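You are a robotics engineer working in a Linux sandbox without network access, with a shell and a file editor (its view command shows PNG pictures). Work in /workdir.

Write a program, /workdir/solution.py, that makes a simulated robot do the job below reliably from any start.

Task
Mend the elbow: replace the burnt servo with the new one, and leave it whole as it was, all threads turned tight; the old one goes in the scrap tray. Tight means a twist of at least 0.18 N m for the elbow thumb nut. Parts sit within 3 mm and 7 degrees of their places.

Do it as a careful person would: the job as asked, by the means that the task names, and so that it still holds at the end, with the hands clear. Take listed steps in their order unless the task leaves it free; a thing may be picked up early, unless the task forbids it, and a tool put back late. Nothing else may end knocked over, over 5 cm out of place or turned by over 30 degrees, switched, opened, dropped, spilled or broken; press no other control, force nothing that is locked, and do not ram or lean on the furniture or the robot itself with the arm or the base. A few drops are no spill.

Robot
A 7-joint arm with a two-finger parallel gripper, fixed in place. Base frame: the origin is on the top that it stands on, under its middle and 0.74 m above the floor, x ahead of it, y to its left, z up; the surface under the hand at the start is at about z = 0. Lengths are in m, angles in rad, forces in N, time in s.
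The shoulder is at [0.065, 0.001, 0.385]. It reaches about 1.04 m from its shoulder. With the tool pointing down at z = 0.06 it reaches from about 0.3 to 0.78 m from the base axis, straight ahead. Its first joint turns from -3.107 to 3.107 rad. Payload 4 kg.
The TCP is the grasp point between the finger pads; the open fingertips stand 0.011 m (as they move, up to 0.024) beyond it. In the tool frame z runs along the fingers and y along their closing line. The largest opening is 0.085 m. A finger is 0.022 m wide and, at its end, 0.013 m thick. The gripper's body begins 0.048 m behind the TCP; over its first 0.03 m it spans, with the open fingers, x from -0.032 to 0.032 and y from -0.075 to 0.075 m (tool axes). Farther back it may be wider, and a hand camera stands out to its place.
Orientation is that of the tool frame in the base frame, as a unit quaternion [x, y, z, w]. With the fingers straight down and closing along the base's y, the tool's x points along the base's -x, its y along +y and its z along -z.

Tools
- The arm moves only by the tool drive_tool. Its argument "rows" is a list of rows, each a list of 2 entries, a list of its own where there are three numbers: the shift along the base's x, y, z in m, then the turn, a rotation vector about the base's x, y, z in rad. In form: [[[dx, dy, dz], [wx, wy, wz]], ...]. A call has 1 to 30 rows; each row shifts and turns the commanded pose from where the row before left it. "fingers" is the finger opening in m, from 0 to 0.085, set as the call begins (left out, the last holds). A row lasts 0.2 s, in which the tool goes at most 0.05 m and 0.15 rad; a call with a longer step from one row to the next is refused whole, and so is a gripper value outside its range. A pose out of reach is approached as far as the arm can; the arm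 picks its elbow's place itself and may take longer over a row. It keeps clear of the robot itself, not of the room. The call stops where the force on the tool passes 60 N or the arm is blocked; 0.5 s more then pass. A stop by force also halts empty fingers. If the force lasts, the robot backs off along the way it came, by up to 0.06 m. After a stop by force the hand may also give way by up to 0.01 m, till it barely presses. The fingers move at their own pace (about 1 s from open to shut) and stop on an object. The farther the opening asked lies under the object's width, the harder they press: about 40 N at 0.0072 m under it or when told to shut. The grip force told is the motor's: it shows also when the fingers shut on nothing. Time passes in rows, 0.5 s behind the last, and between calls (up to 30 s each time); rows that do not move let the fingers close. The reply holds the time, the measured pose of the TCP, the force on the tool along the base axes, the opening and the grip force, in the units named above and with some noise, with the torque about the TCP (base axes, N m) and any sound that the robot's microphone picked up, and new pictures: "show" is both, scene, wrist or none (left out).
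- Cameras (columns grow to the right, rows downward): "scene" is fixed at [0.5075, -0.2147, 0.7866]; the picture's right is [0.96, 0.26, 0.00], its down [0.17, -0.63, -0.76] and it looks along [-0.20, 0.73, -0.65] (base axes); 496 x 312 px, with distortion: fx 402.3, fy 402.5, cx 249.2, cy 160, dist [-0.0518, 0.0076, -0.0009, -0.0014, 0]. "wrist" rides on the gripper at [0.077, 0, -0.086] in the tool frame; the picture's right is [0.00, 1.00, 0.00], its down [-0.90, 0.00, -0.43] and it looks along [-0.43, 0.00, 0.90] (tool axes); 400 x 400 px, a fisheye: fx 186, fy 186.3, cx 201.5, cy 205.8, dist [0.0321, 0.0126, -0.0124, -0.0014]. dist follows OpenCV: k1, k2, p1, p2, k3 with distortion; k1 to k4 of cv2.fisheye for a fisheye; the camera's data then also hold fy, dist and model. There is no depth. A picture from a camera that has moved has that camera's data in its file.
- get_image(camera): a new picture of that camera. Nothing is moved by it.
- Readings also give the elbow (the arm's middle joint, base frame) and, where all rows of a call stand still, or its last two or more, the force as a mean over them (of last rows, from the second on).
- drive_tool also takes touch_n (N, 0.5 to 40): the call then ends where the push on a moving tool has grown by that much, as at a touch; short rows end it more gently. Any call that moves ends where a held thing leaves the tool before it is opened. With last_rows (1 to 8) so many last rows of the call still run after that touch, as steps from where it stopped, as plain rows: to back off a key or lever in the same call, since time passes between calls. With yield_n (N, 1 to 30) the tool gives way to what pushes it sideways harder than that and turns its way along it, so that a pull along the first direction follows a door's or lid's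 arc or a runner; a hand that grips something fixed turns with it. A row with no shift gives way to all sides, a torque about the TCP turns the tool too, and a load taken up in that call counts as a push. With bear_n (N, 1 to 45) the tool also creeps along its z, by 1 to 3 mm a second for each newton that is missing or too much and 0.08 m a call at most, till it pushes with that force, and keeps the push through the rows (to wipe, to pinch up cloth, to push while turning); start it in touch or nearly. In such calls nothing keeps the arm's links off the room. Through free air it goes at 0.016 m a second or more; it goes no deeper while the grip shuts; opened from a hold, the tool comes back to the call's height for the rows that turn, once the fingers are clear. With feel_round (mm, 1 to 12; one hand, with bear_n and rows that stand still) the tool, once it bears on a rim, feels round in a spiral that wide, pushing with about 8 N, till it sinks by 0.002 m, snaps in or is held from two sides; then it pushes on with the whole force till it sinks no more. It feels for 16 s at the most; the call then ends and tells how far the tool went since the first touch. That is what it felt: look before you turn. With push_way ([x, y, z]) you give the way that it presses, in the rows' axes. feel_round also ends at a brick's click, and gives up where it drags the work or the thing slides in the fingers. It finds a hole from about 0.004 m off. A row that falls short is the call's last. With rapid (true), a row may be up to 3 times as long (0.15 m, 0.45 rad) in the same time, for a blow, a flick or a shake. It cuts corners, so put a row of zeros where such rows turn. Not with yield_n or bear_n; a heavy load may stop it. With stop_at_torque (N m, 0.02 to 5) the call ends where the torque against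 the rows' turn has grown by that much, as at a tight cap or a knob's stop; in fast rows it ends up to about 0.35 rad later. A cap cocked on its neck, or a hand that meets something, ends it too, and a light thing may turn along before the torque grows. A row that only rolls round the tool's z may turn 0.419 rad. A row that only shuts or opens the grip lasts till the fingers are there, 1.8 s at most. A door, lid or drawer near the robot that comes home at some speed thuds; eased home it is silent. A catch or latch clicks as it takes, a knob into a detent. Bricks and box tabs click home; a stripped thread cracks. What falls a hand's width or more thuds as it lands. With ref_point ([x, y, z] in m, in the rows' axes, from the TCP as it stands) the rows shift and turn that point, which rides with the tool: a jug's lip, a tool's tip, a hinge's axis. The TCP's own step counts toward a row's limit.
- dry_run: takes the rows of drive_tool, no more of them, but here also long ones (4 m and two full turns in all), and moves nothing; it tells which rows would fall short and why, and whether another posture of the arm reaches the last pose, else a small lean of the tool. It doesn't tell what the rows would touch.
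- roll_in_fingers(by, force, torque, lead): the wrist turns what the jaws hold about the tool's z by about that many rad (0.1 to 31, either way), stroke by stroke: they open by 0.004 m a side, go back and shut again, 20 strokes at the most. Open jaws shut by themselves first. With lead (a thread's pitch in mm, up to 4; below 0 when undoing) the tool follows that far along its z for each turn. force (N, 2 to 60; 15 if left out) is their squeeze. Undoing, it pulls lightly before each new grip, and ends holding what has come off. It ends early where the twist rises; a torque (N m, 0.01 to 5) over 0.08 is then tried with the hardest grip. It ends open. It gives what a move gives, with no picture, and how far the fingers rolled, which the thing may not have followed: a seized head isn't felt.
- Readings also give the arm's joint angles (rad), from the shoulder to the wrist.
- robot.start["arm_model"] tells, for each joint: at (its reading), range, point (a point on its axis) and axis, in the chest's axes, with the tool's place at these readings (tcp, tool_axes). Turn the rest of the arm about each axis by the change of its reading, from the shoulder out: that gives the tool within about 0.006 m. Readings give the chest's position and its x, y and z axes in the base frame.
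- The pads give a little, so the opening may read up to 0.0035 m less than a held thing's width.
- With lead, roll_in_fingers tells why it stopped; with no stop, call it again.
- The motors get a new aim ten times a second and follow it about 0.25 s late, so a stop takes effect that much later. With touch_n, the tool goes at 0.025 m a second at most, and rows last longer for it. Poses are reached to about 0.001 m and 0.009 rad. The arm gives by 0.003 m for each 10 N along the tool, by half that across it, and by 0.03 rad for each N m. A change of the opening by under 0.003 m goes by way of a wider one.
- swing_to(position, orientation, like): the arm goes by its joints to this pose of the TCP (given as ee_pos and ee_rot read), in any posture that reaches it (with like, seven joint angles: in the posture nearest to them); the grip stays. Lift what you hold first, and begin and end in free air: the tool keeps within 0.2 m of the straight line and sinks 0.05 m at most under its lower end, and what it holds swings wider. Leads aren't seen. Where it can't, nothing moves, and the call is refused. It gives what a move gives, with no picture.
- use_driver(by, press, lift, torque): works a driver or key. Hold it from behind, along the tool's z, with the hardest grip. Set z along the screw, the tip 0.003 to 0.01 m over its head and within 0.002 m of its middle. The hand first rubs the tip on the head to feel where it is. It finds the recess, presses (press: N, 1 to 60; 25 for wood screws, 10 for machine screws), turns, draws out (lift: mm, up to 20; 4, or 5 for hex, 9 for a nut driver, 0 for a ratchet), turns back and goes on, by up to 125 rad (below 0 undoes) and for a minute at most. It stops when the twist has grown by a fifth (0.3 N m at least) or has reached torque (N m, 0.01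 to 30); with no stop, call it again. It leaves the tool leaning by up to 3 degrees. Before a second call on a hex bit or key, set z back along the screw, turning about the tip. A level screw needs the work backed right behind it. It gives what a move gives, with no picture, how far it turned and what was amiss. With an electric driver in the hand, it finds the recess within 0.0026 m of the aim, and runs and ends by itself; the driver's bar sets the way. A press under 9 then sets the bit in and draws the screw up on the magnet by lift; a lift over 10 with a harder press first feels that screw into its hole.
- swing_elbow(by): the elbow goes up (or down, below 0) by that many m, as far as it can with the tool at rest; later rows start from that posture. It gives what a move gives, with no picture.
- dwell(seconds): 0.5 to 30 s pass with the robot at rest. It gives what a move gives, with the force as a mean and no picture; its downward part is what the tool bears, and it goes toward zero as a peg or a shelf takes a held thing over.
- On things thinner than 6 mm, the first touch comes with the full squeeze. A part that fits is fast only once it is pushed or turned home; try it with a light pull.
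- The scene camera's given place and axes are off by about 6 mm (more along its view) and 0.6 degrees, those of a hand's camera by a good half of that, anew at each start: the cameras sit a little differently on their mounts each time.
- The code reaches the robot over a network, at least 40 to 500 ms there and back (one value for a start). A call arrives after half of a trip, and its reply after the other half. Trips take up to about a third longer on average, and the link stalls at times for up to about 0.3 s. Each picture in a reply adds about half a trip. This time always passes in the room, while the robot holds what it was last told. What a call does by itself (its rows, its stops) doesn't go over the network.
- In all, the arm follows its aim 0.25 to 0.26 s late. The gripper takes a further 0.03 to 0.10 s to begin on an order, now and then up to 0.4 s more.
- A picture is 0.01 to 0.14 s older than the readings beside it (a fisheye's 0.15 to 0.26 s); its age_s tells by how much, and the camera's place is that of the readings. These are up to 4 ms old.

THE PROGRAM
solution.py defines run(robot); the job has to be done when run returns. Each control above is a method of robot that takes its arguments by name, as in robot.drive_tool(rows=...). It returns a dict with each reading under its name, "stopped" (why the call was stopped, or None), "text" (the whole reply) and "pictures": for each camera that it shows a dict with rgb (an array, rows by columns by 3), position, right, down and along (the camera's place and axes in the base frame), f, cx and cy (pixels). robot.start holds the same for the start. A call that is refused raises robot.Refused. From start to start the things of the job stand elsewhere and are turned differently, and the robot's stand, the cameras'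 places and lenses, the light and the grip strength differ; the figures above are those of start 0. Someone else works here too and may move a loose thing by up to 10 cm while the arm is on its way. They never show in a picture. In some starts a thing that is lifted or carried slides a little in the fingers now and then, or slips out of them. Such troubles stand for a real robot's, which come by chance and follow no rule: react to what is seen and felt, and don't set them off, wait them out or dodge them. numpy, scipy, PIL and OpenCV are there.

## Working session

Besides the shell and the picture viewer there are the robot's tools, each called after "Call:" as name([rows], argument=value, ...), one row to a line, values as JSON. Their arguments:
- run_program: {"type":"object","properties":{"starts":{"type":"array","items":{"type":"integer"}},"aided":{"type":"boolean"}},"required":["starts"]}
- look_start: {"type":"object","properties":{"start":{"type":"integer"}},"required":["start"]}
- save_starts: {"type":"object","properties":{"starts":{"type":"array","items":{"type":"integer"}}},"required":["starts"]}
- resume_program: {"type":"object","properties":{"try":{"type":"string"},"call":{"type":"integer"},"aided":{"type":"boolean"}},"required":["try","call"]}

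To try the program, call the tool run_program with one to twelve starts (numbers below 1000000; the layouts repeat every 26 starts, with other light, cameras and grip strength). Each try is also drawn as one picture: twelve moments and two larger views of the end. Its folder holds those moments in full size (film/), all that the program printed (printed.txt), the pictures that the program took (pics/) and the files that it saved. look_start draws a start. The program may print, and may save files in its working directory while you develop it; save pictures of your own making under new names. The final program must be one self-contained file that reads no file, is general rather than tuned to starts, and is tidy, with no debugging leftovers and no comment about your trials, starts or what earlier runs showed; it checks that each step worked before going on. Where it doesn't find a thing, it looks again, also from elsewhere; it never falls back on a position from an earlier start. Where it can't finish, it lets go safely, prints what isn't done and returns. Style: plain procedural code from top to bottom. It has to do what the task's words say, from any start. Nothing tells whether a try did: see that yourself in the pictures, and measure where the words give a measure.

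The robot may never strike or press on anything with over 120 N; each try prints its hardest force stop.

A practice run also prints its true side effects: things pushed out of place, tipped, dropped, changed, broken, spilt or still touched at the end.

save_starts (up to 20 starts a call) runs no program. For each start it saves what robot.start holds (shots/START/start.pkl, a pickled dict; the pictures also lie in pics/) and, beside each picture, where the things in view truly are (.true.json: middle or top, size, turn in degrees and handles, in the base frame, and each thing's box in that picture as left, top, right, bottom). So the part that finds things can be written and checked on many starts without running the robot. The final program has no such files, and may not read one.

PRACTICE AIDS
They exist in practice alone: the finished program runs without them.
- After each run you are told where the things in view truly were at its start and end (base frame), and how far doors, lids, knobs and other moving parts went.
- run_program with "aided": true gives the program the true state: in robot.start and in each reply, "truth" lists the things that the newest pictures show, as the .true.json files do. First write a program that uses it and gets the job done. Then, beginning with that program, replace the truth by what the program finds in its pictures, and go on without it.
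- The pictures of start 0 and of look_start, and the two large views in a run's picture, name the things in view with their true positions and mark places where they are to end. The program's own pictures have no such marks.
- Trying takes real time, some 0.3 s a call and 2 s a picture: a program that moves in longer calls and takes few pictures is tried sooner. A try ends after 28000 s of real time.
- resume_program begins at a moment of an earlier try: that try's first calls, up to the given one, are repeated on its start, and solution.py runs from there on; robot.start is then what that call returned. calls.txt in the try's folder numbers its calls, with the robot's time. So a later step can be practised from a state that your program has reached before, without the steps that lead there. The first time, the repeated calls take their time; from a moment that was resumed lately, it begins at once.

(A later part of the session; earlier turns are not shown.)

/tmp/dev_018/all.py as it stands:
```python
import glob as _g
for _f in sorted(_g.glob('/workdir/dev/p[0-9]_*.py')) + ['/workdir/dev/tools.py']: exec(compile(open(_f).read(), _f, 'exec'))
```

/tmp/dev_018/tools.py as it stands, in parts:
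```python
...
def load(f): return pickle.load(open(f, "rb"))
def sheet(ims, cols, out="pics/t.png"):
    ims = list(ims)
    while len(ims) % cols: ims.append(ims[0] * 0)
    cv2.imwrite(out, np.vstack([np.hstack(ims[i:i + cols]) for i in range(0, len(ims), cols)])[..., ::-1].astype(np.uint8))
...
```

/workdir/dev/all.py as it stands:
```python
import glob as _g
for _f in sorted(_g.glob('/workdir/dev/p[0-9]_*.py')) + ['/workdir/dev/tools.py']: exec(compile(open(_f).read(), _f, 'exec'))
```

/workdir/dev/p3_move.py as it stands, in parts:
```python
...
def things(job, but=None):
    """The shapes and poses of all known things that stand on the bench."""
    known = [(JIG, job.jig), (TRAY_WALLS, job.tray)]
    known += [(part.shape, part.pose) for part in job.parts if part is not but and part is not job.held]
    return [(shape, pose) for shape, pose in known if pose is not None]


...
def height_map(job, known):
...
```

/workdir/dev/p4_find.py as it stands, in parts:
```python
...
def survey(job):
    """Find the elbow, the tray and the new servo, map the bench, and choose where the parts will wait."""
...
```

Call:
run_program(starts=[105,107,108,111,113,114,116,123,124,126,127,129], aided=true)

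```text
start 105: the program ran to its end; ended at 1387 s after 363 calls; force stops 0; side effects: none; picture: runs/021_start105/film.png
truly, at the start (base frame, m): new servo middle [0.391, -0.04, 0.022], turned -160.0 degrees; forearm link middle [0.552, 0.204, 0.083], turned 45.0 degrees; bearing bridge middle [0.506, 0.158, 0.089], turned 45.0 degrees; elbow thumb nut middle [0.542, 0.123, 0.102], turned 45.0 degrees; elbow thumb nut middle [0.471, 0.194, 0.102], turned 45.0 degrees; burnt servo middle [0.499, 0.151, 0.044], turned 45.0 degrees; scrap top [0.688, 0.445, 0.004], turned 30.0 degrees; elbow leaflet middle [0.287, 0.388, 0.133], turned 55.0 degrees
truly, at the end (base frame, m): new servo middle [0.499, 0.151, 0.044], turned 45.0 degrees; forearm link middle [0.553, 0.204, 0.083], turned 45.0 degrees; bearing bridge middle [0.506, 0.159, 0.089], turned 45.0 degrees; elbow thumb nut middle [0.542, 0.123, 0.102], turned -37.0 degrees; elbow thumb nut middle [0.471, 0.194, 0.102], turned -76.0 degrees; burnt servo middle [0.687, 0.44, 0.026], turned -148.0 degrees; scrap top [0.688, 0.445, 0.004], turned 30.0 degrees; scrap tray middle [0.688, 0.445, 0.018], turned 30.0 degrees; output flange middle [0.867, 0.42, 0.029], turned 58.0 degrees; elbow leaflet middle [0.287, 0.388, 0.133], turned 55.0 degrees; orange filament spool middle [0.57, 0.745, 0.033], turned 62.0 degrees
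Done: the new servo is in, both nuts are tight, and the burnt servo is in the tray.
calls 363 cpu 74

start 107: the program ran to its end; ended at 958 s after 237 calls; force stops 0; side effects: none; picture: runs/021_start107/film.png
truly, at the start (base frame, m): new servo middle [0.521, 0.078, 0.022], turned -102.0 degrees; forearm link middle [0.517, 0.24, 0.083], turned 45.0 degrees; bearing bridge middle [0.471, 0.194, 0.089], turned 45.0 degrees; elbow thumb nut middle [0.506, 0.158, 0.102], turned 45.0 degrees; elbow thumb nut middle [0.436, 0.229, 0.102], turned 45.0 degrees; burnt servo middle [0.463, 0.186, 0.044], turned 45.0 degrees; scrap top [0.655, 0.389, 0.004], turned 64.0 degrees; elbow leaflet middle [0.278, 0.424, 0.133], turned 57.0 degrees
truly, at the end (base frame, m): new servo middle [0.521, 0.078, 0.022], turned -102.0 degrees; servo horn middle [0.684, 0.252, 0.01], turned 45.0 degrees; forearm link middle [0.503, 0.41, 0.012], turned 45.0 degrees; bearing bridge middle [0.612, 0.15, 0.005], turned 135.0 degrees; elbow thumb nut middle [0.331, 0.209, 0.008], turned -48.0 degrees; elbow thumb nut middle [0.419, -0.011, 0.008], turned 131.0 degrees; burnt servo middle [0.653, 0.39, 0.026], turned 64.0 degrees; scrap top [0.655, 0.389, 0.004], turned 64.0 degrees; scrap tray middle [0.655, 0.389, 0.018], turned 64.0 degrees; elbow leaflet middle [0.278, 0.424, 0.133], turned 57.0 degrees; output flange middle [0.832, 0.455, 0.029], turned 58.0 degrees
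Stopped, as the new servo is nowhere to be seen. Not done: fit the new servo; fit the horn; fit the forearm; fit the bridge; fit the front nut; fit the back nut; check the scrap tray.
calls 237 cpu 75

start 108: the program ran to its end; ended at 1397 s after 325 calls; force stops 0; side effects: none; picture: runs/021_start108/film.png
truly, at the start (base frame, m): new servo middle [0.386, -0.056, 0.022], turned -30.0 degrees; forearm link middle [0.482, 0.204, 0.083], turned 45.0 degrees; bearing bridge middle [0.436, 0.158, 0.089], turned 45.0 degrees; elbow thumb nut middle [0.471, 0.123, 0.102], turned 45.0 degrees; elbow thumb nut middle [0.4, 0.194, 0.102], turned 45.0 degrees; burnt servo middle [0.428, 0.151, 0.044], turned 45.0 degrees; scrap top [0.639, 0.318, 0.004], turned 25.0 degrees; scrap tray middle [0.639, 0.318, 0.018], turned 25.0 degrees; elbow leaflet middle [0.245, 0.441, 0.133], turned 49.0 degrees; output flange middle [0.796, 0.42, 0.029], turned 58.0 degrees
truly, at the end (base frame, m): new servo middle [0.428, 0.15, 0.044], turned 45.0 degrees; forearm link middle [0.482, 0.204, 0.083], turned 45.0 degrees; bearing bridge middle [0.436, 0.158, 0.089], turned 45.0 degrees; elbow thumb nut middle [0.471, 0.123, 0.102], turned 21.0 degrees; elbow thumb nut middle [0.4, 0.194, 0.102], turned 161.0 degrees; burnt servo middle [0.634, 0.328, 0.026], turned -157.0 degrees; scrap top [0.639, 0.318, 0.004], turned 25.0 degrees; scrap tray middle [0.639, 0.318, 0.018], turned 25.0 degrees; output flange middle [0.796, 0.42, 0.029], turned 58.0 degrees; elbow leaflet middle [0.245, 0.441, 0.133], turned 49.0 degrees
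Done: the new servo is in, both nuts are tight, and the burnt servo is in the tray.
calls 325 cpu 67

start 111: the program ran to its end; ended at 1368 s after 336 calls; force stops 0; side effects: none; picture: runs/021_start111/film.png
truly, at the start (base frame, m): new servo middle [0.358, -0.052, 0.022], turned 120.0 degrees; forearm link middle [0.552, 0.204, 0.083], turned 45.0 degrees; bearing bridge middle [0.506, 0.158, 0.089], turned 45.0 degrees; elbow thumb nut middle [0.542, 0.123, 0.102], turned 45.0 degrees; elbow thumb nut middle [0.471, 0.194, 0.102], turned 45.0 degrees; burnt servo middle [0.499, 0.151, 0.044], turned 45.0 degrees; scrap top [0.664, 0.393, 0.004], turned 67.0 degrees; elbow leaflet middle [0.344, 0.459, 0.133], turned 49.0 degrees
truly, at the end (base frame, m): new servo middle [0.498, 0.151, 0.044], turned 45.0 degrees; forearm link middle [0.552, 0.205, 0.083], turned 45.0 degrees; bearing bridge middle [0.507, 0.159, 0.089], turned 45.0 degrees; elbow thumb nut middle [0.542, 0.123, 0.102], turned -108.0 degrees; elbow thumb nut middle [0.471, 0.194, 0.102], turned -171.0 degrees; burnt servo middle [0.661, 0.395, 0.026], turned 67.0 degrees; scrap top [0.664, 0.393, 0.004], turned 67.0 degrees; scrap tray middle [0.664, 0.393, 0.018], turned 67.0 degrees; output flange middle [0.867, 0.42, 0.029], turned 58.0 degrees; elbow leaflet middle [0.344, 0.459, 0.133], turned 49.0 degrees; orange filament spool middle [0.57, 0.745, 0.033], turned 62.0 degrees
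Done: the new servo is in, both nuts are tight, and the burnt servo is in the tray.
calls 336 cpu 71

start 113: the program ran to its end; ended at 1334 s after 301 calls; force stops 0; side effects: none; picture: runs/021_start113/film.png
truly, at the start (base frame, m): new servo middle [0.326, 0.039, 0.022], turned -101.0 degrees; servo horn middle [0.506, 0.158, 0.069], turned 45.0 degrees; forearm link middle [0.552, 0.204, 0.083], turned 45.0 degrees; bearing bridge middle [0.506, 0.158, 0.089], turned 45.0 degrees; elbow thumb nut middle [0.542, 0.123, 0.102], turned 45.0 degrees; elbow thumb nut middle [0.471, 0.194, 0.102], turned 45.0 degrees; burnt servo middle [0.499, 0.151, 0.044], turned 45.0 degrees; scrap top [0.67, 0.441, 0.004], turned 25.0 degrees
truly, at the end (base frame, m): new servo middle [0.498, 0.151, 0.044], turned 45.0 degrees; forearm link middle [0.552, 0.204, 0.083], turned 45.0 degrees; bearing bridge middle [0.506, 0.158, 0.089], turned 45.0 degrees; elbow thumb nut middle [0.542, 0.123, 0.102], turned -13.0 degrees; elbow thumb nut middle [0.471, 0.194, 0.102], turned -179.0 degrees; burnt servo middle [0.671, 0.441, 0.026], turned -155.0 degrees; scrap top [0.67, 0.441, 0.004], turned 25.0 degrees; scrap tray middle [0.67, 0.441, 0.018], turned 25.0 degrees; output flange middle [0.867, 0.42, 0.029], turned 58.0 degrees; elbow leaflet middle [0.303, 0.338, 0.133], turned 43.0 degrees; orange filament spool middle [0.57, 0.745, 0.033], turned 62.0 degrees
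Done: the new servo is in, both nuts are tight, and the burnt servo is in the tray.
calls 301 cpu 68

start 114: the program ran to its end; ended at 1316 s after 300 calls; force stops 0; side effects: none; picture: runs/021_start114/film.png
truly, at the start (base frame, m): new servo middle [0.017, -0.323, 0.022], turned -116.0 degrees; servo horn middle [0.158, -0.506, 0.069], turned -45.0 degrees; forearm link middle [0.204, -0.552, 0.083], turned -45.0 degrees; bearing bridge middle [0.158, -0.506, 0.089], turned -45.0 degrees; elbow thumb nut middle [0.123, -0.542, 0.102], turned -45.0 degrees; elbow thumb nut middle [0.194, -0.471, 0.102], turned -45.0 degrees; burnt servo middle [0.151, -0.499, 0.044], turned -45.0 degrees; scrap top [0.482, -0.686, 0.004], turned -86.0 degrees; elbow leaflet middle [0.351, -0.306, 0.133], turned -61.0 degrees
truly, at the end (base frame, m): new servo middle [0.151, -0.499, 0.044], turned -45.0 degrees; servo horn middle [0.159, -0.507, 0.069], turned -46.0 degrees; forearm link middle [0.204, -0.553, 0.083], turned -46.0 degrees; bearing bridge middle [0.159, -0.507, 0.089], turned -45.0 degrees; elbow thumb nut middle [0.123, -0.542, 0.102], turned -127.0 degrees; elbow thumb nut middle [0.194, -0.471, 0.102], turned -113.0 degrees; burnt servo middle [0.479, -0.681, 0.026], turned 94.0 degrees; scrap top [0.482, -0.686, 0.004], turned -86.0 degrees; scrap tray middle [0.482, -0.686, 0.018], turned -86.0 degrees; elbow leaflet middle [0.351, -0.306, 0.133], turned -61.0 degrees; output flange middle [0.42, -0.867, 0.029], turned -32.0 degrees; orange filament spool middle [0.745, -0.57, 0.033], turned -28.0 degrees
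Done: the new servo is in, both nuts are tight, and the burnt servo is in the tray.
calls 300 cpu 71

start 116: the program ran to its end; ended at 1359 s after 307 calls; force stops 0; side effects: none; picture: runs/021_start116/film.png
truly, at the start (base frame, m): new servo middle [0.346, -0.05, 0.022], turned -78.0 degrees; forearm link middle [0.552, 0.204, 0.083], turned 45.0 degrees; bearing bridge middle [0.506, 0.158, 0.089], turned 45.0 degrees; elbow thumb nut middle [0.542, 0.123, 0.102], turned 45.0 degrees; elbow thumb nut middle [0.471, 0.194, 0.102], turned 45.0 degrees; burnt servo middle [0.499, 0.151, 0.044], turned 45.0 degrees; scrap top [0.69, 0.424, 0.004], turned 25.0 degrees; elbow leaflet middle [0.27, 0.339, 0.133], turned 51.0 degrees; scrap tray middle [0.69, 0.424, 0.018], turned 25.0 degrees
truly, at the end (base frame, m): new servo middle [0.499, 0.151, 0.044], turned 45.0 degrees; forearm link middle [0.553, 0.204, 0.083], turned 45.0 degrees; bearing bridge middle [0.507, 0.159, 0.089], turned 45.0 degrees; elbow thumb nut middle [0.542, 0.123, 0.102], turned -21.0 degrees; elbow thumb nut middle [0.471, 0.194, 0.102], turned 161.0 degrees; burnt servo middle [0.687, 0.422, 0.026], turned -155.0 degrees; scrap top [0.69, 0.424, 0.004], turned 25.0 degrees; scrap tray middle [0.69, 0.424, 0.018], turned 25.0 degrees; output flange middle [0.867, 0.42, 0.029], turned 58.0 degrees; elbow leaflet middle [0.27, 0.339, 0.133], turned 51.0 degrees; orange filament spool middle [0.57, 0.745, 0.033], turned 62.0 degrees
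Done: the new servo is in, both nuts are tight, and the burnt servo is in the tray.
calls 307 cpu 69

start 123: the program ran to its end; ended at 1492 s after 390 calls; force stops 0; side effects: none; picture: runs/021_start123/film.png
truly, at the start (base frame, m): new servo middle [0.286, -0.197, 0.022], turned -115.0 degrees; forearm link middle [0.517, 0.169, 0.083], turned 45.0 degrees; bearing bridge middle [0.471, 0.123, 0.089], turned 45.0 degrees; elbow thumb nut middle [0.506, 0.088, 0.102], turned 45.0 degrees; elbow thumb nut middle [0.436, 0.158, 0.102], turned 45.0 degrees; burnt servo middle [0.463, 0.115, 0.044], turned 45.0 degrees; scrap top [0.63, 0.318, 0.004], turned 34.0 degrees
truly, at the end (base frame, m): new servo middle [0.463, 0.115, 0.044], turned 45.0 degrees; forearm link middle [0.517, 0.169, 0.083], turned 45.0 degrees; bearing bridge middle [0.471, 0.123, 0.089], turned 45.0 degrees; elbow thumb nut middle [0.506, 0.088, 0.102], turned -25.0 degrees; elbow thumb nut middle [0.436, 0.158, 0.102], turned 177.0 degrees; burnt servo middle [0.627, 0.319, 0.026], turned 34.0 degrees; scrap top [0.63, 0.318, 0.004], turned 34.0 degrees; scrap tray middle [0.63, 0.318, 0.018], turned 34.0 degrees; output flange middle [0.832, 0.385, 0.029], turned 58.0 degrees; elbow leaflet middle [0.267, 0.438, 0.133], turned 50.0 degrees
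Done: the new servo is in, both nuts are tight, and the burnt servo is in the tray.
calls 390 cpu 87

start 124: the program ran to its end; ended at 1275 s after 299 calls; force stops 0; side effects: none; picture: runs/021_start124/film.png
truly, at the start (base frame, m): new servo middle [0.231, -0.217, 0.022], turned 99.0 degrees; forearm link middle [0.535, -0.146, 0.083], turned 0.0 degrees; bearing bridge middle [0.47, -0.146, 0.089], turned 0.0 degrees; elbow thumb nut middle [0.47, -0.196, 0.102], turned 0.0 degrees; elbow thumb nut middle [0.47, -0.096, 0.102], turned 0.0 degrees; burnt servo middle [0.459, -0.146, 0.044], turned 0.0 degrees; scrap top [0.855, -0.101, 0.004], turned 8.0 degrees
truly, at the end (base frame, m): new servo middle [0.459, -0.146, 0.044], turned 0.0 degrees; forearm link middle [0.535, -0.146, 0.083], turned 0.0 degrees; bearing bridge middle [0.47, -0.146, 0.089], turned 0.0 degrees; elbow thumb nut middle [0.47, -0.196, 0.102], turned 128.0 degrees; elbow thumb nut middle [0.47, -0.096, 0.102], turned 177.0 degrees; burnt servo middle [0.851, -0.099, 0.026], turned 8.0 degrees; scrap top [0.855, -0.101, 0.004], turned 8.0 degrees; scrap tray middle [0.855, -0.101, 0.018], turned 8.0 degrees; output flange middle [0.91, -0.216, 0.029], turned 13.0 degrees; elbow leaflet middle [0.562, 0.157, 0.133], turned -15.0 degrees; orange filament spool middle [0.93, 0.224, 0.033], turned 17.0 degrees
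Done: the new servo is in, both nuts are tight, and the burnt servo is in the tray.
calls 299 cpu 65

start 126: the program ran to its end; ended at 1469 s after 336 calls; force stops 0; side effects: none; picture: runs/021_start126/film.png
truly, at the start (base frame, m): new servo middle [0.279, -0.211, 0.022], turned -102.0 degrees; forearm link middle [0.535, -0.146, 0.083], turned 0.0 degrees; bearing bridge middle [0.47, -0.146, 0.089], turned 0.0 degrees; elbow thumb nut middle [0.47, -0.196, 0.102], turned 0.0 degrees; elbow thumb nut middle [0.47, -0.096, 0.102], turned 0.0 degrees; burnt servo middle [0.459, -0.146, 0.044], turned 0.0 degrees; scrap top [0.767, 0.003, 0.004], turned 1.0 degrees; elbow leaflet middle [0.361, 0.149, 0.133], turned 1.0 degrees; scrap tray middle [0.767, 0.003, 0.018], turned 1.0 degrees
truly, at the end (base frame, m): new servo middle [0.459, -0.146, 0.044], turned 0.0 degrees; forearm link middle [0.535, -0.146, 0.083], turned 0.0 degrees; bearing bridge middle [0.47, -0.147, 0.089], turned 0.0 degrees; elbow thumb nut middle [0.47, -0.196, 0.102], turned -65.0 degrees; elbow thumb nut middle [0.47, -0.096, 0.102], turned -4.0 degrees; burnt servo middle [0.768, 0.003, 0.026], turned 1.0 degrees; scrap top [0.767, 0.003, 0.004], turned 1.0 degrees; scrap tray middle [0.767, 0.003, 0.018], turned 1.0 degrees; output flange middle [0.91, -0.216, 0.029], turned 13.0 degrees; orange filament spool middle [0.93, 0.224, 0.033], turned 17.0 degrees; elbow leaflet middle [0.361, 0.149, 0.133], turned 1.0 degrees
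Done: the new servo is in, both nuts are tight, and the burnt servo is in the tray.
calls 336 cpu 68

start 127: the program ran to its end; ended at 1324 s after 315 calls; force stops 0; side effects: none; picture: runs/021_start127/film.png
truly, at the start (base frame, m): new servo middle [0.317, -0.023, 0.022], turned -18.0 degrees; forearm link middle [0.446, 0.24, 0.083], turned 45.0 degrees; bearing bridge middle [0.4, 0.194, 0.089], turned 45.0 degrees; elbow thumb nut middle [0.436, 0.158, 0.102], turned 45.0 degrees; elbow thumb nut middle [0.365, 0.229, 0.102], turned 45.0 degrees; burnt servo middle [0.392, 0.186, 0.044], turned 45.0 degrees; scrap top [0.531, 0.484, 0.004], turned 42.0 degrees; scrap tray middle [0.531, 0.484, 0.018], turned 42.0 degrees; elbow leaflet middle [0.223, 0.516, 0.133], turned 45.0 degrees
truly, at the end (base frame, m): new servo middle [0.393, 0.186, 0.044], turned 45.0 degrees; forearm link middle [0.446, 0.24, 0.083], turned 45.0 degrees; bearing bridge middle [0.4, 0.194, 0.089], turned 45.0 degrees; elbow thumb nut middle [0.436, 0.158, 0.102], turned 174.0 degrees; elbow thumb nut middle [0.365, 0.229, 0.102], turned -142.0 degrees; burnt servo middle [0.535, 0.463, 0.026], turned 132.0 degrees; scrap top [0.534, 0.48, 0.004], turned 42.0 degrees; scrap tray middle [0.534, 0.48, 0.018], turned 42.0 degrees; output flange middle [0.761, 0.455, 0.029], turned 58.0 degrees; elbow leaflet middle [0.223, 0.516, 0.133], turned 45.0 degrees; orange filament spool middle [0.464, 0.781, 0.033], turned 62.0 degrees
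Done: the new servo is in, both nuts are tight, and the burnt servo is in the tray.
calls 315 cpu 66

start 129: the program ran to its end; ended at 880 s after 299 calls; force stops 0; side effects: none; picture: runs/021_start129/film.png
truly, at the start (base frame, m): new servo middle [0.117, 0.251, 0.022], turned -174.0 degrees; forearm link middle [0.34, 0.416, 0.083], turned 45.0 degrees; bearing bridge middle [0.294, 0.371, 0.089], turned 45.0 degrees; elbow thumb nut middle [0.33, 0.335, 0.102], turned 45.0 degrees; elbow thumb nut middle [0.259, 0.406, 0.102], turned 45.0 degrees; burnt servo middle [0.286, 0.363, 0.044], turned 45.0 degrees; scrap top [0.473, 0.593, 0.004], turned 66.0 degrees
truly, at the end (base frame, m): new servo middle [0.287, 0.363, 0.044], turned 45.0 degrees; forearm link middle [0.34, 0.417, 0.083], turned 45.0 degrees; bearing bridge middle [0.347, 0.294, 0.005], turned -45.0 degrees; elbow thumb nut middle [0.487, 0.444, 0.008], turned -177.0 degrees; elbow thumb nut middle [0.542, 0.463, 0.008], turned -139.0 degrees; burnt servo middle [0.471, 0.594, 0.026], turned -115.0 degrees; scrap top [0.473, 0.593, 0.004], turned 66.0 degrees; scrap tray middle [0.473, 0.593, 0.018], turned 66.0 degrees; elbow leaflet middle [0.089, 0.574, 0.133], turned 26.0 degrees
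Stopped, as the bridge doesn't go onto its seat. Not done: fit the bridge; fit the front nut; fit the back nut; check the scrap tray.
calls 299 cpu 65
```

```bash
cd /workdir; python3 dev/odd.py 021_start107 190 | head -30; python3 dev/odd.py 021_start129 190 | head -50
```

```text
===== 021_start107
> put_on new servo
    #154 < confirm new servo False (-216.6 438.5 -0.0 y113.5 t0.0) TRUE (-45.7 -117.0 0.0 y-146.9 t0.0) tilt 0 shares [0.0]
    #154 < search new servo False (-216.6 438.5 -0.0 y113.5 t0.0) TRUE (-45.7 -117.0 0.0 y-146.9 t0.0) tilt 0 shares []
    #155 > find new servo
    #158 < search new servo False (-216.6 438.5 -0.0 y113.5 t0.0) TRUE (-45.7 -117.0 0.0 y-146.9 t0.0) tilt 0 shares []
    #161 < search new servo False (-216.6 438.5 -0.0 y113.5 t0.0) TRUE (-45.7 -117.0 0.0 y-146.9 t0.0) tilt 0 shares []
    #164 < search new servo False (-216.6 438.5 -0.0 y113.5 t0.0) TRUE (-45.7 -117.0 0.0 y-146.9 t0.0) tilt 0 shares []
    #167 < search new servo False (-216.6 438.5 -0.0 y113.5 t0.0) TRUE (-45.7 -117.0 0.0 y-146.9 t0.0) tilt 0 shares []
    #170 < search new servo False (-216.6 438.5 -0.0 y113.5 t0.0) TRUE (-45.7 -117.0 0.0 y-146.9 t0.0) tilt 0 shares [0.41]
    #173 < search new servo False (-216.6 438.5 -0.0 y113.5 t0.0) TRUE (-45.7 -117.0 0.0 y-146.9 t0.0) tilt 0 shares []
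    #176 < search new servo False (-216.6 438.5 -0.0 y113.5 t0.0) TRUE (-45.7 -117.0 0.0 y-146.9 t0.0) tilt 0 shares []
    #179 < search new servo False (-216.6 438.5 -0.0 y113.5 t0.0) TRUE (-45.7 -117.0 0.0 y-146.9 t0.0) tilt 0 shares []
    #182 < search new servo False (-216.6 438.5 -0.0 y113.5 t0.0) TRUE (-45.7 -117.0 0.0 y-146.9 t0.0) tilt 0 shares []
    #185 < search new servo False (-216.6 438.5 -0.0 y113.5 t0.0) TRUE (-45.7 -117.0 0.0 y-146.9 t0.0) tilt 0 shares []
    #188 < search new servo False (-216.6 438.5 -0.0 y113.5 t0.0) TRUE (-45.7 -117.0 0.0 y-146.9 t0.0) tilt 0 shares []
    #191 < search new servo True (-30.9 -105.4 0.0 y37.7 t0.0) TRUE (-45.7 -117.0 0.0 y-146.9 t0.0) tilt 0 shares [0.86, 0.63]
    #191 < find new servo None (-30.9 -105.4 0.0 y37.7 t0.0) TRUE (-45.7 -117.0 0.0 y-146.9 t0.0) tilt 0 shares [0.86, 0.63]
    #191 < pick_up False grip [ 0.  0. 42.] [-0.  0.] (151.1 -8.6 307.5 y164.3 t0.3)  shares [0.86] 0.63
    #197 < confirm new servo False (-30.9 -105.4 0.0 y37.7 t0.0) TRUE (-45.7 -117.0 0.0 y-146.9 t0.0) tilt 0 shares [0.25]
    #197 < search new servo False (-30.9 -105.4 0.0 y37.7 t0.0) TRUE (-45.7 -117.0 0.0 y-146.9 t0.0) tilt 0 shares []
    #198 > find new servo
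    #201 < search new servo False (-30.9 -105.4 0.0 y37.7 t0.0) TRUE (-45.7 -117.0 0.0 y-146.9 t0.0) tilt 0 shares []
    #204 < search new servo False (-30.9 -105.4 0.0 y37.7 t0.0) TRUE (-45.7 -117.0 0.0 y-146.9 t0.0) tilt 0 shares []
    #207 < search new servo False (-30.9 -105.4 0.0 y37.7 t0.0) TRUE (-45.7 -117.0 0.0 y-146.9 t0.0) tilt 0 shares []
    #210 < search new servo False (-30.9 -105.4 0.0 y37.7 t0.0) TRUE (-45.7 -117.0 0.0 y-146.9 t0.0) tilt 0 shares []
    #213 < search new servo False (-30.9 -105.4 0.0 y37.7 t0.0) TRUE (-45.7 -117.0 0.0 y-146.9 t0.0) tilt 0 shares []
    #216 < search new servo False (-30.9 -105.4 0.0 y37.7 t0.0) TRUE (-45.7 -117.0 0.0 y-146.9 t0.0) tilt 0 shares []
    #219 < search new servo False (-30.9 -105.4 0.0 y37.7 t0.0) TRUE (-45.7 -117.0 0.0 y-146.9 t0.0) tilt 0 shares []
    #222 < search new servo False (-30.9 -105.4 0.0 y37.7 t0.0) TRUE (-45.7 -117.0 0.0 y-146.9 t0.0) tilt 0 shares []
===== 021_start129
> take_off front nut
     #37 t282 drive 30  (191.6 -87.6 149.2 y-179.8 t0.2) F [0.1, 0.7, 0.1] w14.1 q7 0.07 el 0.62  heard: thud
     #38 t284 drive 5 {'touch_n': 4} (191.7 -88.1 147.2 y-179.8 t0.1) F [-0.1, -0.7, -0.5] w0.0 q7 0.07 el 0.62 STOP stopped in row 1: the held thing left the tool; the commanded pose is
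    #38 > note_loss front nut
    #40 > find front nut
    #43 < search front nut True (188.2 -84.4 -0.0 y2.5 t0.0) TRUE (188.7 -84.9 0.3 y137.9 t0.0) tilt 0 shares [0.81]
    #43 < find front nut None (188.2 -84.4 -0.0 y2.5 t0.0) TRUE (188.7 -84.9 0.3 y137.9 t0.0) tilt 0 shares [0.81]
> put_on bridge
    #224 < confirm bridge False (69.4 -130.8 0.0 y-89.9 t0.0) TRUE (-16.4 -91.6 -0.2 y-90.1 t0.0) tilt 0 shares [0.01]
    #225 > find bridge
    #228 < search bridge True (-16.9 -91.5 -0.0 y-90.2 t0.0) TRUE (-16.4 -91.6 -0.2 y-90.1 t0.0) tilt 0 shares [0.95, 0.56, 0.67, 0.57]
    #228 < find bridge None (-16.9 -91.5 -0.0 y-90.2 t0.0) TRUE (-16.4 -91.6 -0.2 y-90.1 t0.0) tilt 0 shares [0.95, 0.56, 0.67, 0.57]
    #228 < pick_up False grip [ 0.  0. 26.] [-0. -0.] (69.8 -131.1 194.0 y-94.2 t0.0)  shares [0.95] 0.67
    #238 < pick_up False grip [ 0. -0. 26.] [-0.  0.] (-16.2 -92.0 60.5 y-90.2 t0.1)  shares [0.97] 0
    #248 < pick_up False grip [ 0.  0. 26.] [-0.  0.] (-17.1 -92.0 59.9 y-90.2 t0.0)  shares [0.95] 0
    #258 < pick_up False grip [-0. -0. 26.] [-0.  0.] (-15.3 -92.6 58.7 y-90.2 t0.1)  shares [0.97] 0
    #268 < pick_up False grip [-0.  0. 26.] [-0.  0.] (-16.8 -91.2 60.1 y-89.7 t0.5)  shares [0.97] 0
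    #278 < pick_up False grip [ 0.  0. 26.] [-0.  0.] (-16.7 -91.9 61.5 y-90.2 t0.0)  shares [0.97] 0
    #288 < pick_up False grip [ 0.  0. 26.] [-0.  0.] (-17.8 -94.3 60.4 y-90.2 t0.0)  shares [0.97] 0
    #298 < pick_up False grip [ 0.  0. 26.] [-0. -0.] (-14.9 -91.7 60.7 y-90.2 t0.0)  shares [0.97] 0
```

```bash
cd /workdir && head -36 runs/021_start107/log.txt | cut -c1-200 | grep -v "drive 1 {'show"; echo; sed -n '/#228 /,/#240 /p' runs/021_start129/log.txt | cut -c1-220; cat > /tmp/c.py <<'EOF'
exec(open('dev/all.py').read())
run="runs/021_start107"
fs=sorted(glob.glob(run+"/c*.pkl"))[:7]
ims=[load(f)["pictures"]["wrist"]["rgb"] for f in fs[1:]]
job=SimpleNamespace(**load(run+"/survey.pkl"))
H=height_map(job,things(job)); im=np.dstack([np.clip(H/0.3,0,1)*255,(job.margin>0)*80,(H>0)*150]).transpose(1,0,2)[::-1]
ims+=[cv2.resize(im,(400,400)), load("runs/021_start129/c%03d.pkl"%int(sorted(glob.glob("runs/021_start129/c23*.pkl"))[0][-7:-4]))["pictures"]["wrist"]["rgb"]]
sheet(ims,4)
EOF
python3 /tmp/c.py
```

```text
> survey 
  #1 t1 drive 1 {'fingers': 0.085} (294.4 353.3 349.3 y-0.0 t0.0) F [-0.7, -0.9, -0.1] w85.3 q7 2.13 el 0.78  mean force: [0.05, 0.02, 0.09]
  #2 t2 drive 1  (292.7 353.6 359.7 y-0.0 t0.0) F [0.4, 0.4, 0.1] w85.3 q7 2.13 el 0.78  
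  #4 t11 drive 9  (467.0 198.0 350.1 y-64.1 t0.2) F [-0.6, -0.7, -0.3] w85.3 q7 1.67 el 0.77  
  #6 t16 drive 13  (466.3 197.3 350.4 y-154.0 t0.0) F [0.0, -0.3, 0.3] w85.3 q7 0.23 el 0.77  
  #8 t21 drive 13  (467.7 197.2 350.7 y115.8 t0.2) F [0.1, 0.5, 0.1] w85.3 q7 -1.16 el 0.75  
  < calibrate True [0.83] [-4.3  0.5  1.4 -7.  -1.5  0.4] [470.8 193.4   0. ] 45.2
  #10 t29 drive 5  (2.3 1.8 170.6 y69.9 t0.1) F [-0.3, 0.9, -0.3] w85.3 q7 -0.95 el 0.68  
  #12 t34 drive 13  (-0.6 -1.8 198.8 y159.9 t0.1) F [0.2, -0.4, 0.1] w85.3 q7 0.29 el 0.73  
  #14 t38 drive 13  (-0.1 -0.9 161.0 y-110.1 t0.1) F [-1.0, -0.8, -0.3] w85.3 q7 1.53 el 0.72  
  < calibrate True [0.85] [-4.   0.5  2.6 -6.1 -3.5  5.5] [470.9 193.1   0. ] 44.9
  < sight_tray True (266.4 10.2 0.0 y19.0 t0.0) [0.65]
  < search new servo True (-216.6 438.5 -0.0 y113.5 t0.0) TRUE (-45.7 -117.0 0.0 y-146.9 t0.0) tilt 0 shares [0.66, 0.75, 0.78, 0.86, 0.45]
  < free_spot bridge (70.0 -130.0 0.0 y90.0 t0.0)
  < free_spot forearm (160.0 130.0 0.0 y0.0 t0.0)
  < free_spot horn (190.0 -110.0 0.0 y0.0 t0.0)
  < free_spot front nut (-90.0 110.0 0.0 y-90.0 t0.0)
  < free_spot back nut (-180.0 -110.0 0.0 y-90.0 t0.0)
> take_off front nut
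  > pick_up front nut
    #22 t68 drive 1 {'fingers': 0.0444} (0.2 -1.0 161.2 y-109.9 t0.1) F [-0.4, -0.5, -0.3] w44.6 q7 1.53 el 0.72  mean force: [-0.11, -0.15, 0.27]
    #23 t69 drive 1  (0.2 -1.0 181.3 y-109.9 t0.1) F [0.3, 0.6, 0.9] w44.6 q7 1.53 el 0.73  
    #24 t72 drive 10  (0.7 -49.6 180.8 y-180.0 t0.2) F [1.2, -0.2, -0.4] w44.6 q7 0.67 el 0.71  
    < confirm front nut True (0.1 -50.0 93.9 y-0.0 t0.0) TRUE (0.1 -49.6 94.5 y0.1 t0.0) tilt 0 shares [0.86]
    #26 t74 drive 1  (-0.5 -49.4 155.7 y-179.7 t0.2) F [0.4, 0.3, -0.1] w44.6 q7 0.71 el 0.70  
    #27 t77 drive 9 {'touch_n': 4} (0.3 -49.1 119.8 y-179.7 t0.2) F [-0.7, 1.7, -0.4] w44.6 q7 0.72 el 0.68  
    < confirm front nut True (0.1 -49.9 94.4 y-0.0 t0.0) TRUE (0.1 -49.6 94.5 y0.1 t0.0) tilt 0 shares [0.7]

      #228 t790 drive 1 {'show': 'wrist'} (69.8 -131.1 220.0 y175.8 t0.0) F [-0.2, -1.0, 0.0] w42.8 q7 -0.05 el 0.72  
      < search bridge True (-16.9 -91.5 -0.0 y-90.2 t0.0) TRUE (-16.4 -91.6 -0.2 y-90.1 t0.0) tilt 0 shares [0.95, 0.56, 0.67, 0.57]
    < find bridge None (-16.9 -91.5 -0.0 y-90.2 t0.0) TRUE (-16.4 -91.6 -0.2 y-90.1 t0.0) tilt 0 shares [0.95, 0.56, 0.67, 0.57]
  < pick_up False grip [ 0.  0. 26.] [-0. -0.] (69.8 -131.1 194.0 y-94.2 t0.0)  shares [0.95] 0.67
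  > pick_up bridge
    #230 t792 drive 1 {'fingers': 0.043} (69.8 -131.1 220.1 y175.8 t0.0) F [0.6, -0.3, 0.8] w42.8 q7 -0.05 el 0.72  mean force: [0.01, -0.01, -0.29]
    #231 t793 drive 1  (69.8 -131.1 220.1 y175.8 t0.0) F [-0.4, 0.6, -0.2] w42.8 q7 -0.05 el 0.72  mean force: [0.02, 0.4, 0.31]
    #232 t794 drive 3  (-18.6 -92.0 220.1 y179.9 t0.1) F [-0.4, 0.2, 0.0] w42.8 q7 -0.08 el 0.76  
    #233 t800 drive 7 {'touch_n': 4} (-15.7 -91.8 83.4 y179.8 t0.1) F [0.0, 0.7, 0.7] w42.8 q7 -0.11 el 0.69  
    #234 t801 drive 1 {'show': 'wrist'} (-15.5 -91.8 83.7 y179.8 t0.1) F [0.3, 0.0, 0.0] w42.8 q7 -0.11 el 0.69  
    < confirm bridge True (-17.0 -91.8 -0.0 y-90.0 t0.0) TRUE (-16.4 -91.6 -0.2 y-90.1 t0.0) tilt 0 shares [0.95]
    #235 t802 drive 1  (-16.9 -92.3 59.8 y179.8 t0.1) F [0.7, 1.2, -0.5] w42.8 q7 -0.12 el 0.67  
    #236 t804 drive 9 {'touch_n': 4} (-17.0 -92.6 42.7 y179.8 t0.1) F [0.0, -0.2, 1.1] w42.8 q7 -0.12 el 0.65 STOP stopped in row 7: the force on the tool changed by as much as was aske 
    #237 t805 drive 1 {'show': 'wrist'} (-16.9 -92.4 42.9 y179.8 t0.3) F [-0.2, -2.9, 1.7] w42.8 q7 -0.12 el 0.65  
    < confirm bridge True (-17.1 -91.7 -0.0 y-90.1 t0.0) TRUE (-16.4 -91.6 -0.2 y-90.1 t0.0) tilt 0 shares [0.97]
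    #238 t806 drive 1  (-16.3 -92.0 86.5 y179.8 t0.1) F [-0.1, 0.0, 0.0] w42.8 q7 -0.11 el 0.69  
  < pick_up False grip [ 0. -0. 26.] [-0.  0.] (-16.2 -92.0 60.5 y-90.2 t0.1)  shares [0.97] 0
  > pick_up bridge
    #240 t807 drive 1 {'fingers': 0.043} (-16.1 -92.3 85.8 y179.8 t0.1) F [-0.1, -0.6, -0.4] w42.8 q7 -0.11 el 0.69  mean force: [-0.11, 0.25, -0.14]
```

View /workdir/pics/t.png

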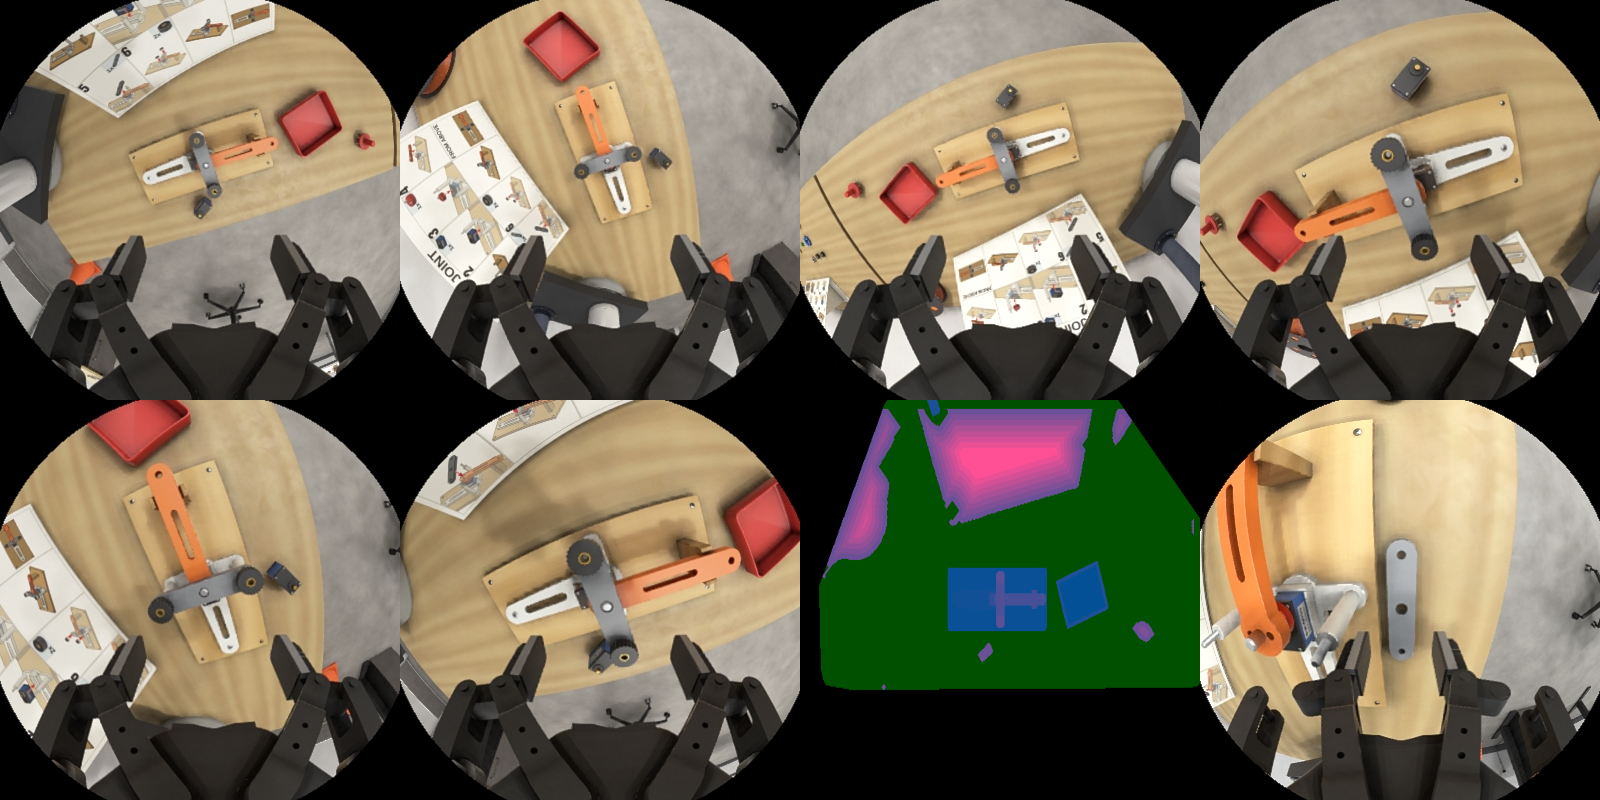

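```bash
cd /workdir && for s in 105 108 111 113 114 116 123 124 126 127; do python3 dev/odd.py 021_start$s 175 | sed -E 's/ t0\.[0-9]\)/)/g; s/tilt 0 //' | head -24; done; grep -c swing runs/021_*/log.txt | tr '\n' ' '
```

```text
===== 021_start105
> take_off front nut
     #39 t301 drive 6 {'touch_n': 4} (-60.5 120.5 54.1 y90.0) F [0.5, 0.7, 0.2] w0.0 q7 -0.59 el 0.67 STOP stopped in row 6: the held thing left the tool; the commanded pose i
    #39 > note_loss front nut
    #41 > find front nut
    #44 < search front nut True (-62.5 120.0 0.0 y-94.4) TRUE (-62.3 121.3 0.8 y-113.4) shares [0.84]
    #44 < find front nut None (-62.5 120.0 0.0 y-94.4) TRUE (-62.3 121.3 0.8 y-113.4) shares [0.84]
> take_off back nut
     #62 t529 drive 26  (-109.3 -102.1 151.4 y-149.1) F [0.1, 0.1, 0.1] w0.0 q7 1.20 el 0.71 STOP stopped in row 24: the held thing left the tool; the commanded pose is heard:
    #62 > note_loss back nut
    #64 > find back nut
    #67 < search back nut True (-25.3 21.2 12.0 y35.3) TRUE (-62.3 121.3 0.8 y-113.4) shares [0.8, 0.89]
    #67 < find back nut None (-25.3 21.2 12.0 y35.3) TRUE (-62.3 121.3 0.8 y-113.4) shares [0.8, 0.89]
    #73 < confirm back nut False (-25.3 21.2 12.0 y35.3) TRUE (-62.3 121.3 0.8 y-113.4) shares [0.0]
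    #73 < search back nut False (-25.3 21.2 12.0 y35.3) TRUE (-62.3 121.3 0.8 y-113.4) shares []
    #74 > find back nut
    #77 < search back nut False (-25.3 21.2 12.0 y35.3) TRUE (-62.3 121.3 0.8 y-113.4) shares []
    #80 < search back nut False (-25.3 21.2 12.0 y35.3) TRUE (-62.3 121.3 0.8 y-113.4) shares []
    #83 < search back nut False (-25.3 21.2 12.0 y35.3) TRUE (-62.3 121.3 0.8 y-113.4) shares []
    #86 < search back nut False (-25.3 21.2 12.0 y35.3) TRUE (-62.3 121.3 0.8 y-113.4) shares []
    #89 < search back nut True (-149.5 -194.4 0.0 y28.4) TRUE (-150.2 -191.3 0.3 y-139.4) shares [0.84]
    #89 < find back nut None (-149.5 -194.4 0.0 y28.4) TRUE (-150.2 -191.3 0.3 y-139.4) shares [0.84]
    #89 < pick_up False grip [ 0.  -0.  26.5] [-0.  0.] (1.0 -0.7 323.0 y63.7)  shares [0.84] 0
> put_on new servo
===== 021_start108
> take_off back nut
    #63 < watch False grip [ 0.6 -0.1 25.3] [ 0.5 -0. ] (39.4 178.1 28.5 y-89.5) TRUE (39.2 179.6 28.7 y75.9) tilt 1 shares [0.65] 0.86
> put_on forearm
    #225 < insert True (49.2 -0.4 70.9 y-0.1)
> put_on bridge
    #237 < confirm bridge False (70.1 129.6 -0.0 y90.2) TRUE (152.9 110.8 0.1 y89.9) shares [0.03]
    #238 > find bridge
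    #241 < search bridge True (153.2 109.7 0.0 y90.3) TRUE (152.9 110.8 0.1 y89.9) shares [0.99, 0.71, 0.67, 0.64]
    #241 < find bridge None (153.2 109.7 0.0 y90.3) TRUE (152.9 110.8 0.1 y89.9) shares [0.99, 0.71, 0.67, 0.64]
    #241 < pick_up False grip [ 0.  0. 26.] [-0.  0.] (70.4 129.7 194.4 y86.8)  shares [0.99] 0.71
> check_tray burnt servo
    #319 > find_tray
===== 021_start111
> put_on new servo
    #179 < insert True (-12.8 0.4 21.9 y0.4)
> put_on horn
    #198 < watch False grip [-0.4  0.4 26.1] [ 0.4 -0.1] (0.5 0.7 77.8 y9.8) TRUE (0.5 -0.3 78.0 y10.2) shares [0.79] 0.77
    #198 < insert False (0.5 0.7 77.8 y9.8)
    #198 > put_down horn
> check_tray burnt servo
    #330 > find_tray
===== 021_start113
> check_tray burnt servo
    #295 > find_tray
===== 021_start114
> take_off horn
    #121 < watch False grip [-0.6 -0.9 24.7] [ 0.4 -0.6] (221.2 59.0 25.6 y-8.4) TRUE (220.6 60.1 25.1 y-7.9) tilt 1 shares [0.76] 0.76
> scrap burnt servo
    #145 < confirm burnt servo False (356.6 101.2 9.6 y140.2 t13.7) TRUE (349.3 104.1 4.1 y139.1) shares [0.42]
> check_tray burnt servo
    #294 > find_tray
===== 021_start116
> put_on new servo
    #152 < confirm new servo False (-259.6 -33.9 -0.0 y-123.8) TRUE (-261.2 23.1 0.1 y-127.7) shares [0.03]
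    #152 < search new servo True (-261.9 23.9 -0.0 y-128.3) TRUE (-261.2 23.1 0.1 y-127.7) shares [0.83, 0.43, 0.37, 0.43]
    #153 < pick_up False grip [ 0.  0. 42.] [-0. -0.] (-259.6 -35.4 119.7 y-123.4)  shares [0.83] 0.43
> check_tray burnt servo
    #301 > find_tray
===== 021_start123
> take_off horn
    #121 < watch False grip [ 2.  -1.  24.7] [-0.  -0.3] (-70.5 -130.6 27.6 y-99.5) TRUE (-69.9 -129.2 26.0 y-102.0) shares [0.57] 0.65
> put_on new servo
     #159 t724 drive 22  (-227.1 -59.1 108.8 y169.9) F [-0.6, -0.5, 0.4] w0.2 q7 0.10 el 0.72 STOP stopped in row 10: the held thing left the tool; the commanded pose is
    #159 < insert False (-227.7 -59.0 67.0 y-99.5)
    #159 > put_down new servo
    #159 > note_loss new servo
    #161 > find new servo
    #164 < search new servo True (-294.8 -78.4 -0.0 y-130.7) TRUE (-295.4 -77.5 -0.0 y-131.0) shares [0.7, 0.75, 0.34, 0.35, 0.4, 0.41]
    #164 < find new servo None (-294.8 -78.4 -0.0 y-130.7) TRUE (-295.4 -77.5 -0.0 y-131.0) shares [0.7, 0.75, 0.34, 0.35, 0.4, 0.41]
     #178 t758 drive 18  (-145.4 -36.5 111.0 y-151.6) F [0.0, -0.7, 0.5] w0.0 q7 0.44 el 0.70 STOP stopped in row 11: the held thing left the tool; the commanded pose is
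    #178 < insert False (-145.9 -37.2 69.1 y-61.6)
    #178 > put_down new servo
    #178 > note_loss new servo
    #180 > find new servo
    #184 < search new servo True (-213.7 -57.7 -0.0 y-92.5) TRUE (-215.5 -57.0 -0.0 y-92.0) shares [0.74]
    #184 < find new servo None (-213.7 -57.7 -0.0 y-92.5) TRUE (-215.5 -57.0 -0.0 y-92.0) shares [0.74]
> put_on horn
    #236 < watch False grip [-1.9  0.5 22.2] [25.7  0.2] (-1.2 -0.3 78.9 y-7.8 t26.6) TRUE (-1.2 0.1 75.9 y-0.0) shares [0.53] 0.72
    #236 < insert False (-1.2 -0.3 78.9 y-7.8 t26.6)
    #236 > put_down horn
> put_on forearm
    #279 < confirm forearm False (70.1 -130.2 -0.0 y-0.0) TRUE (155.5 -121.0 -0.0 y-0.0) shares [0.06]
===== 021_start124
> check_tray burnt servo
    #293 > find_tray
===== 021_start126
> take_off horn
    #123 < watch False grip [ 0.5  0.2 24.3] [0.3 0.1] (150.7 127.5 26.2 y-6.9) TRUE (151.0 128.8 26.3 y-7.1) tilt 1 shares [0.71] 0.74
> put_on horn
    #211 < insert True (-0.9 -0.0 59.4 y-0.1)
> put_on front nut
    #269 < confirm front nut False (-59.9 118.3 0.0 y-90.0) TRUE (-157.0 99.2 0.6 y-98.1) shares [0.03]
    #270 > find front nut
    #273 < search front nut True (-156.8 97.8 -0.0 y-96.9) TRUE (-157.0 99.2 0.6 y-98.1) shares [0.8]
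    #273 < find front nut None (-156.8 97.8 -0.0 y-96.9) TRUE (-157.0 99.2 0.6 y-98.1) shares [0.8]
    #273 < pick_up False grip [ 0.   0.  26.5] [-0. -0.] (-59.2 119.5 194.3 y-5.1)  shares [0.8] 0
> check_tray burnt servo
    #330 > find_tray
===== 021_start127
> put_on horn
    #178 < insert False (-70.0 -128.8 14.5 y0.3)
    #178 > put_down horn
> check_tray burnt servo
    #309 > find_tray
runs/021_start105/log.txt:6 runs/021_start107/log.txt:4 runs/021_start108/log.txt:5 runs/021_start111/log.txt:5 runs/021_start113/log.txt:6 runs/021_start114/log.txt:6 runs/021_start116/log.txt:5 runs/021_start123/log.txt:10 runs/021_start124/log.txt:5 runs/021_start126/log.txt:9 runs/021_start127/log.txt:3 runs/021_start129/log.txt:3 
```

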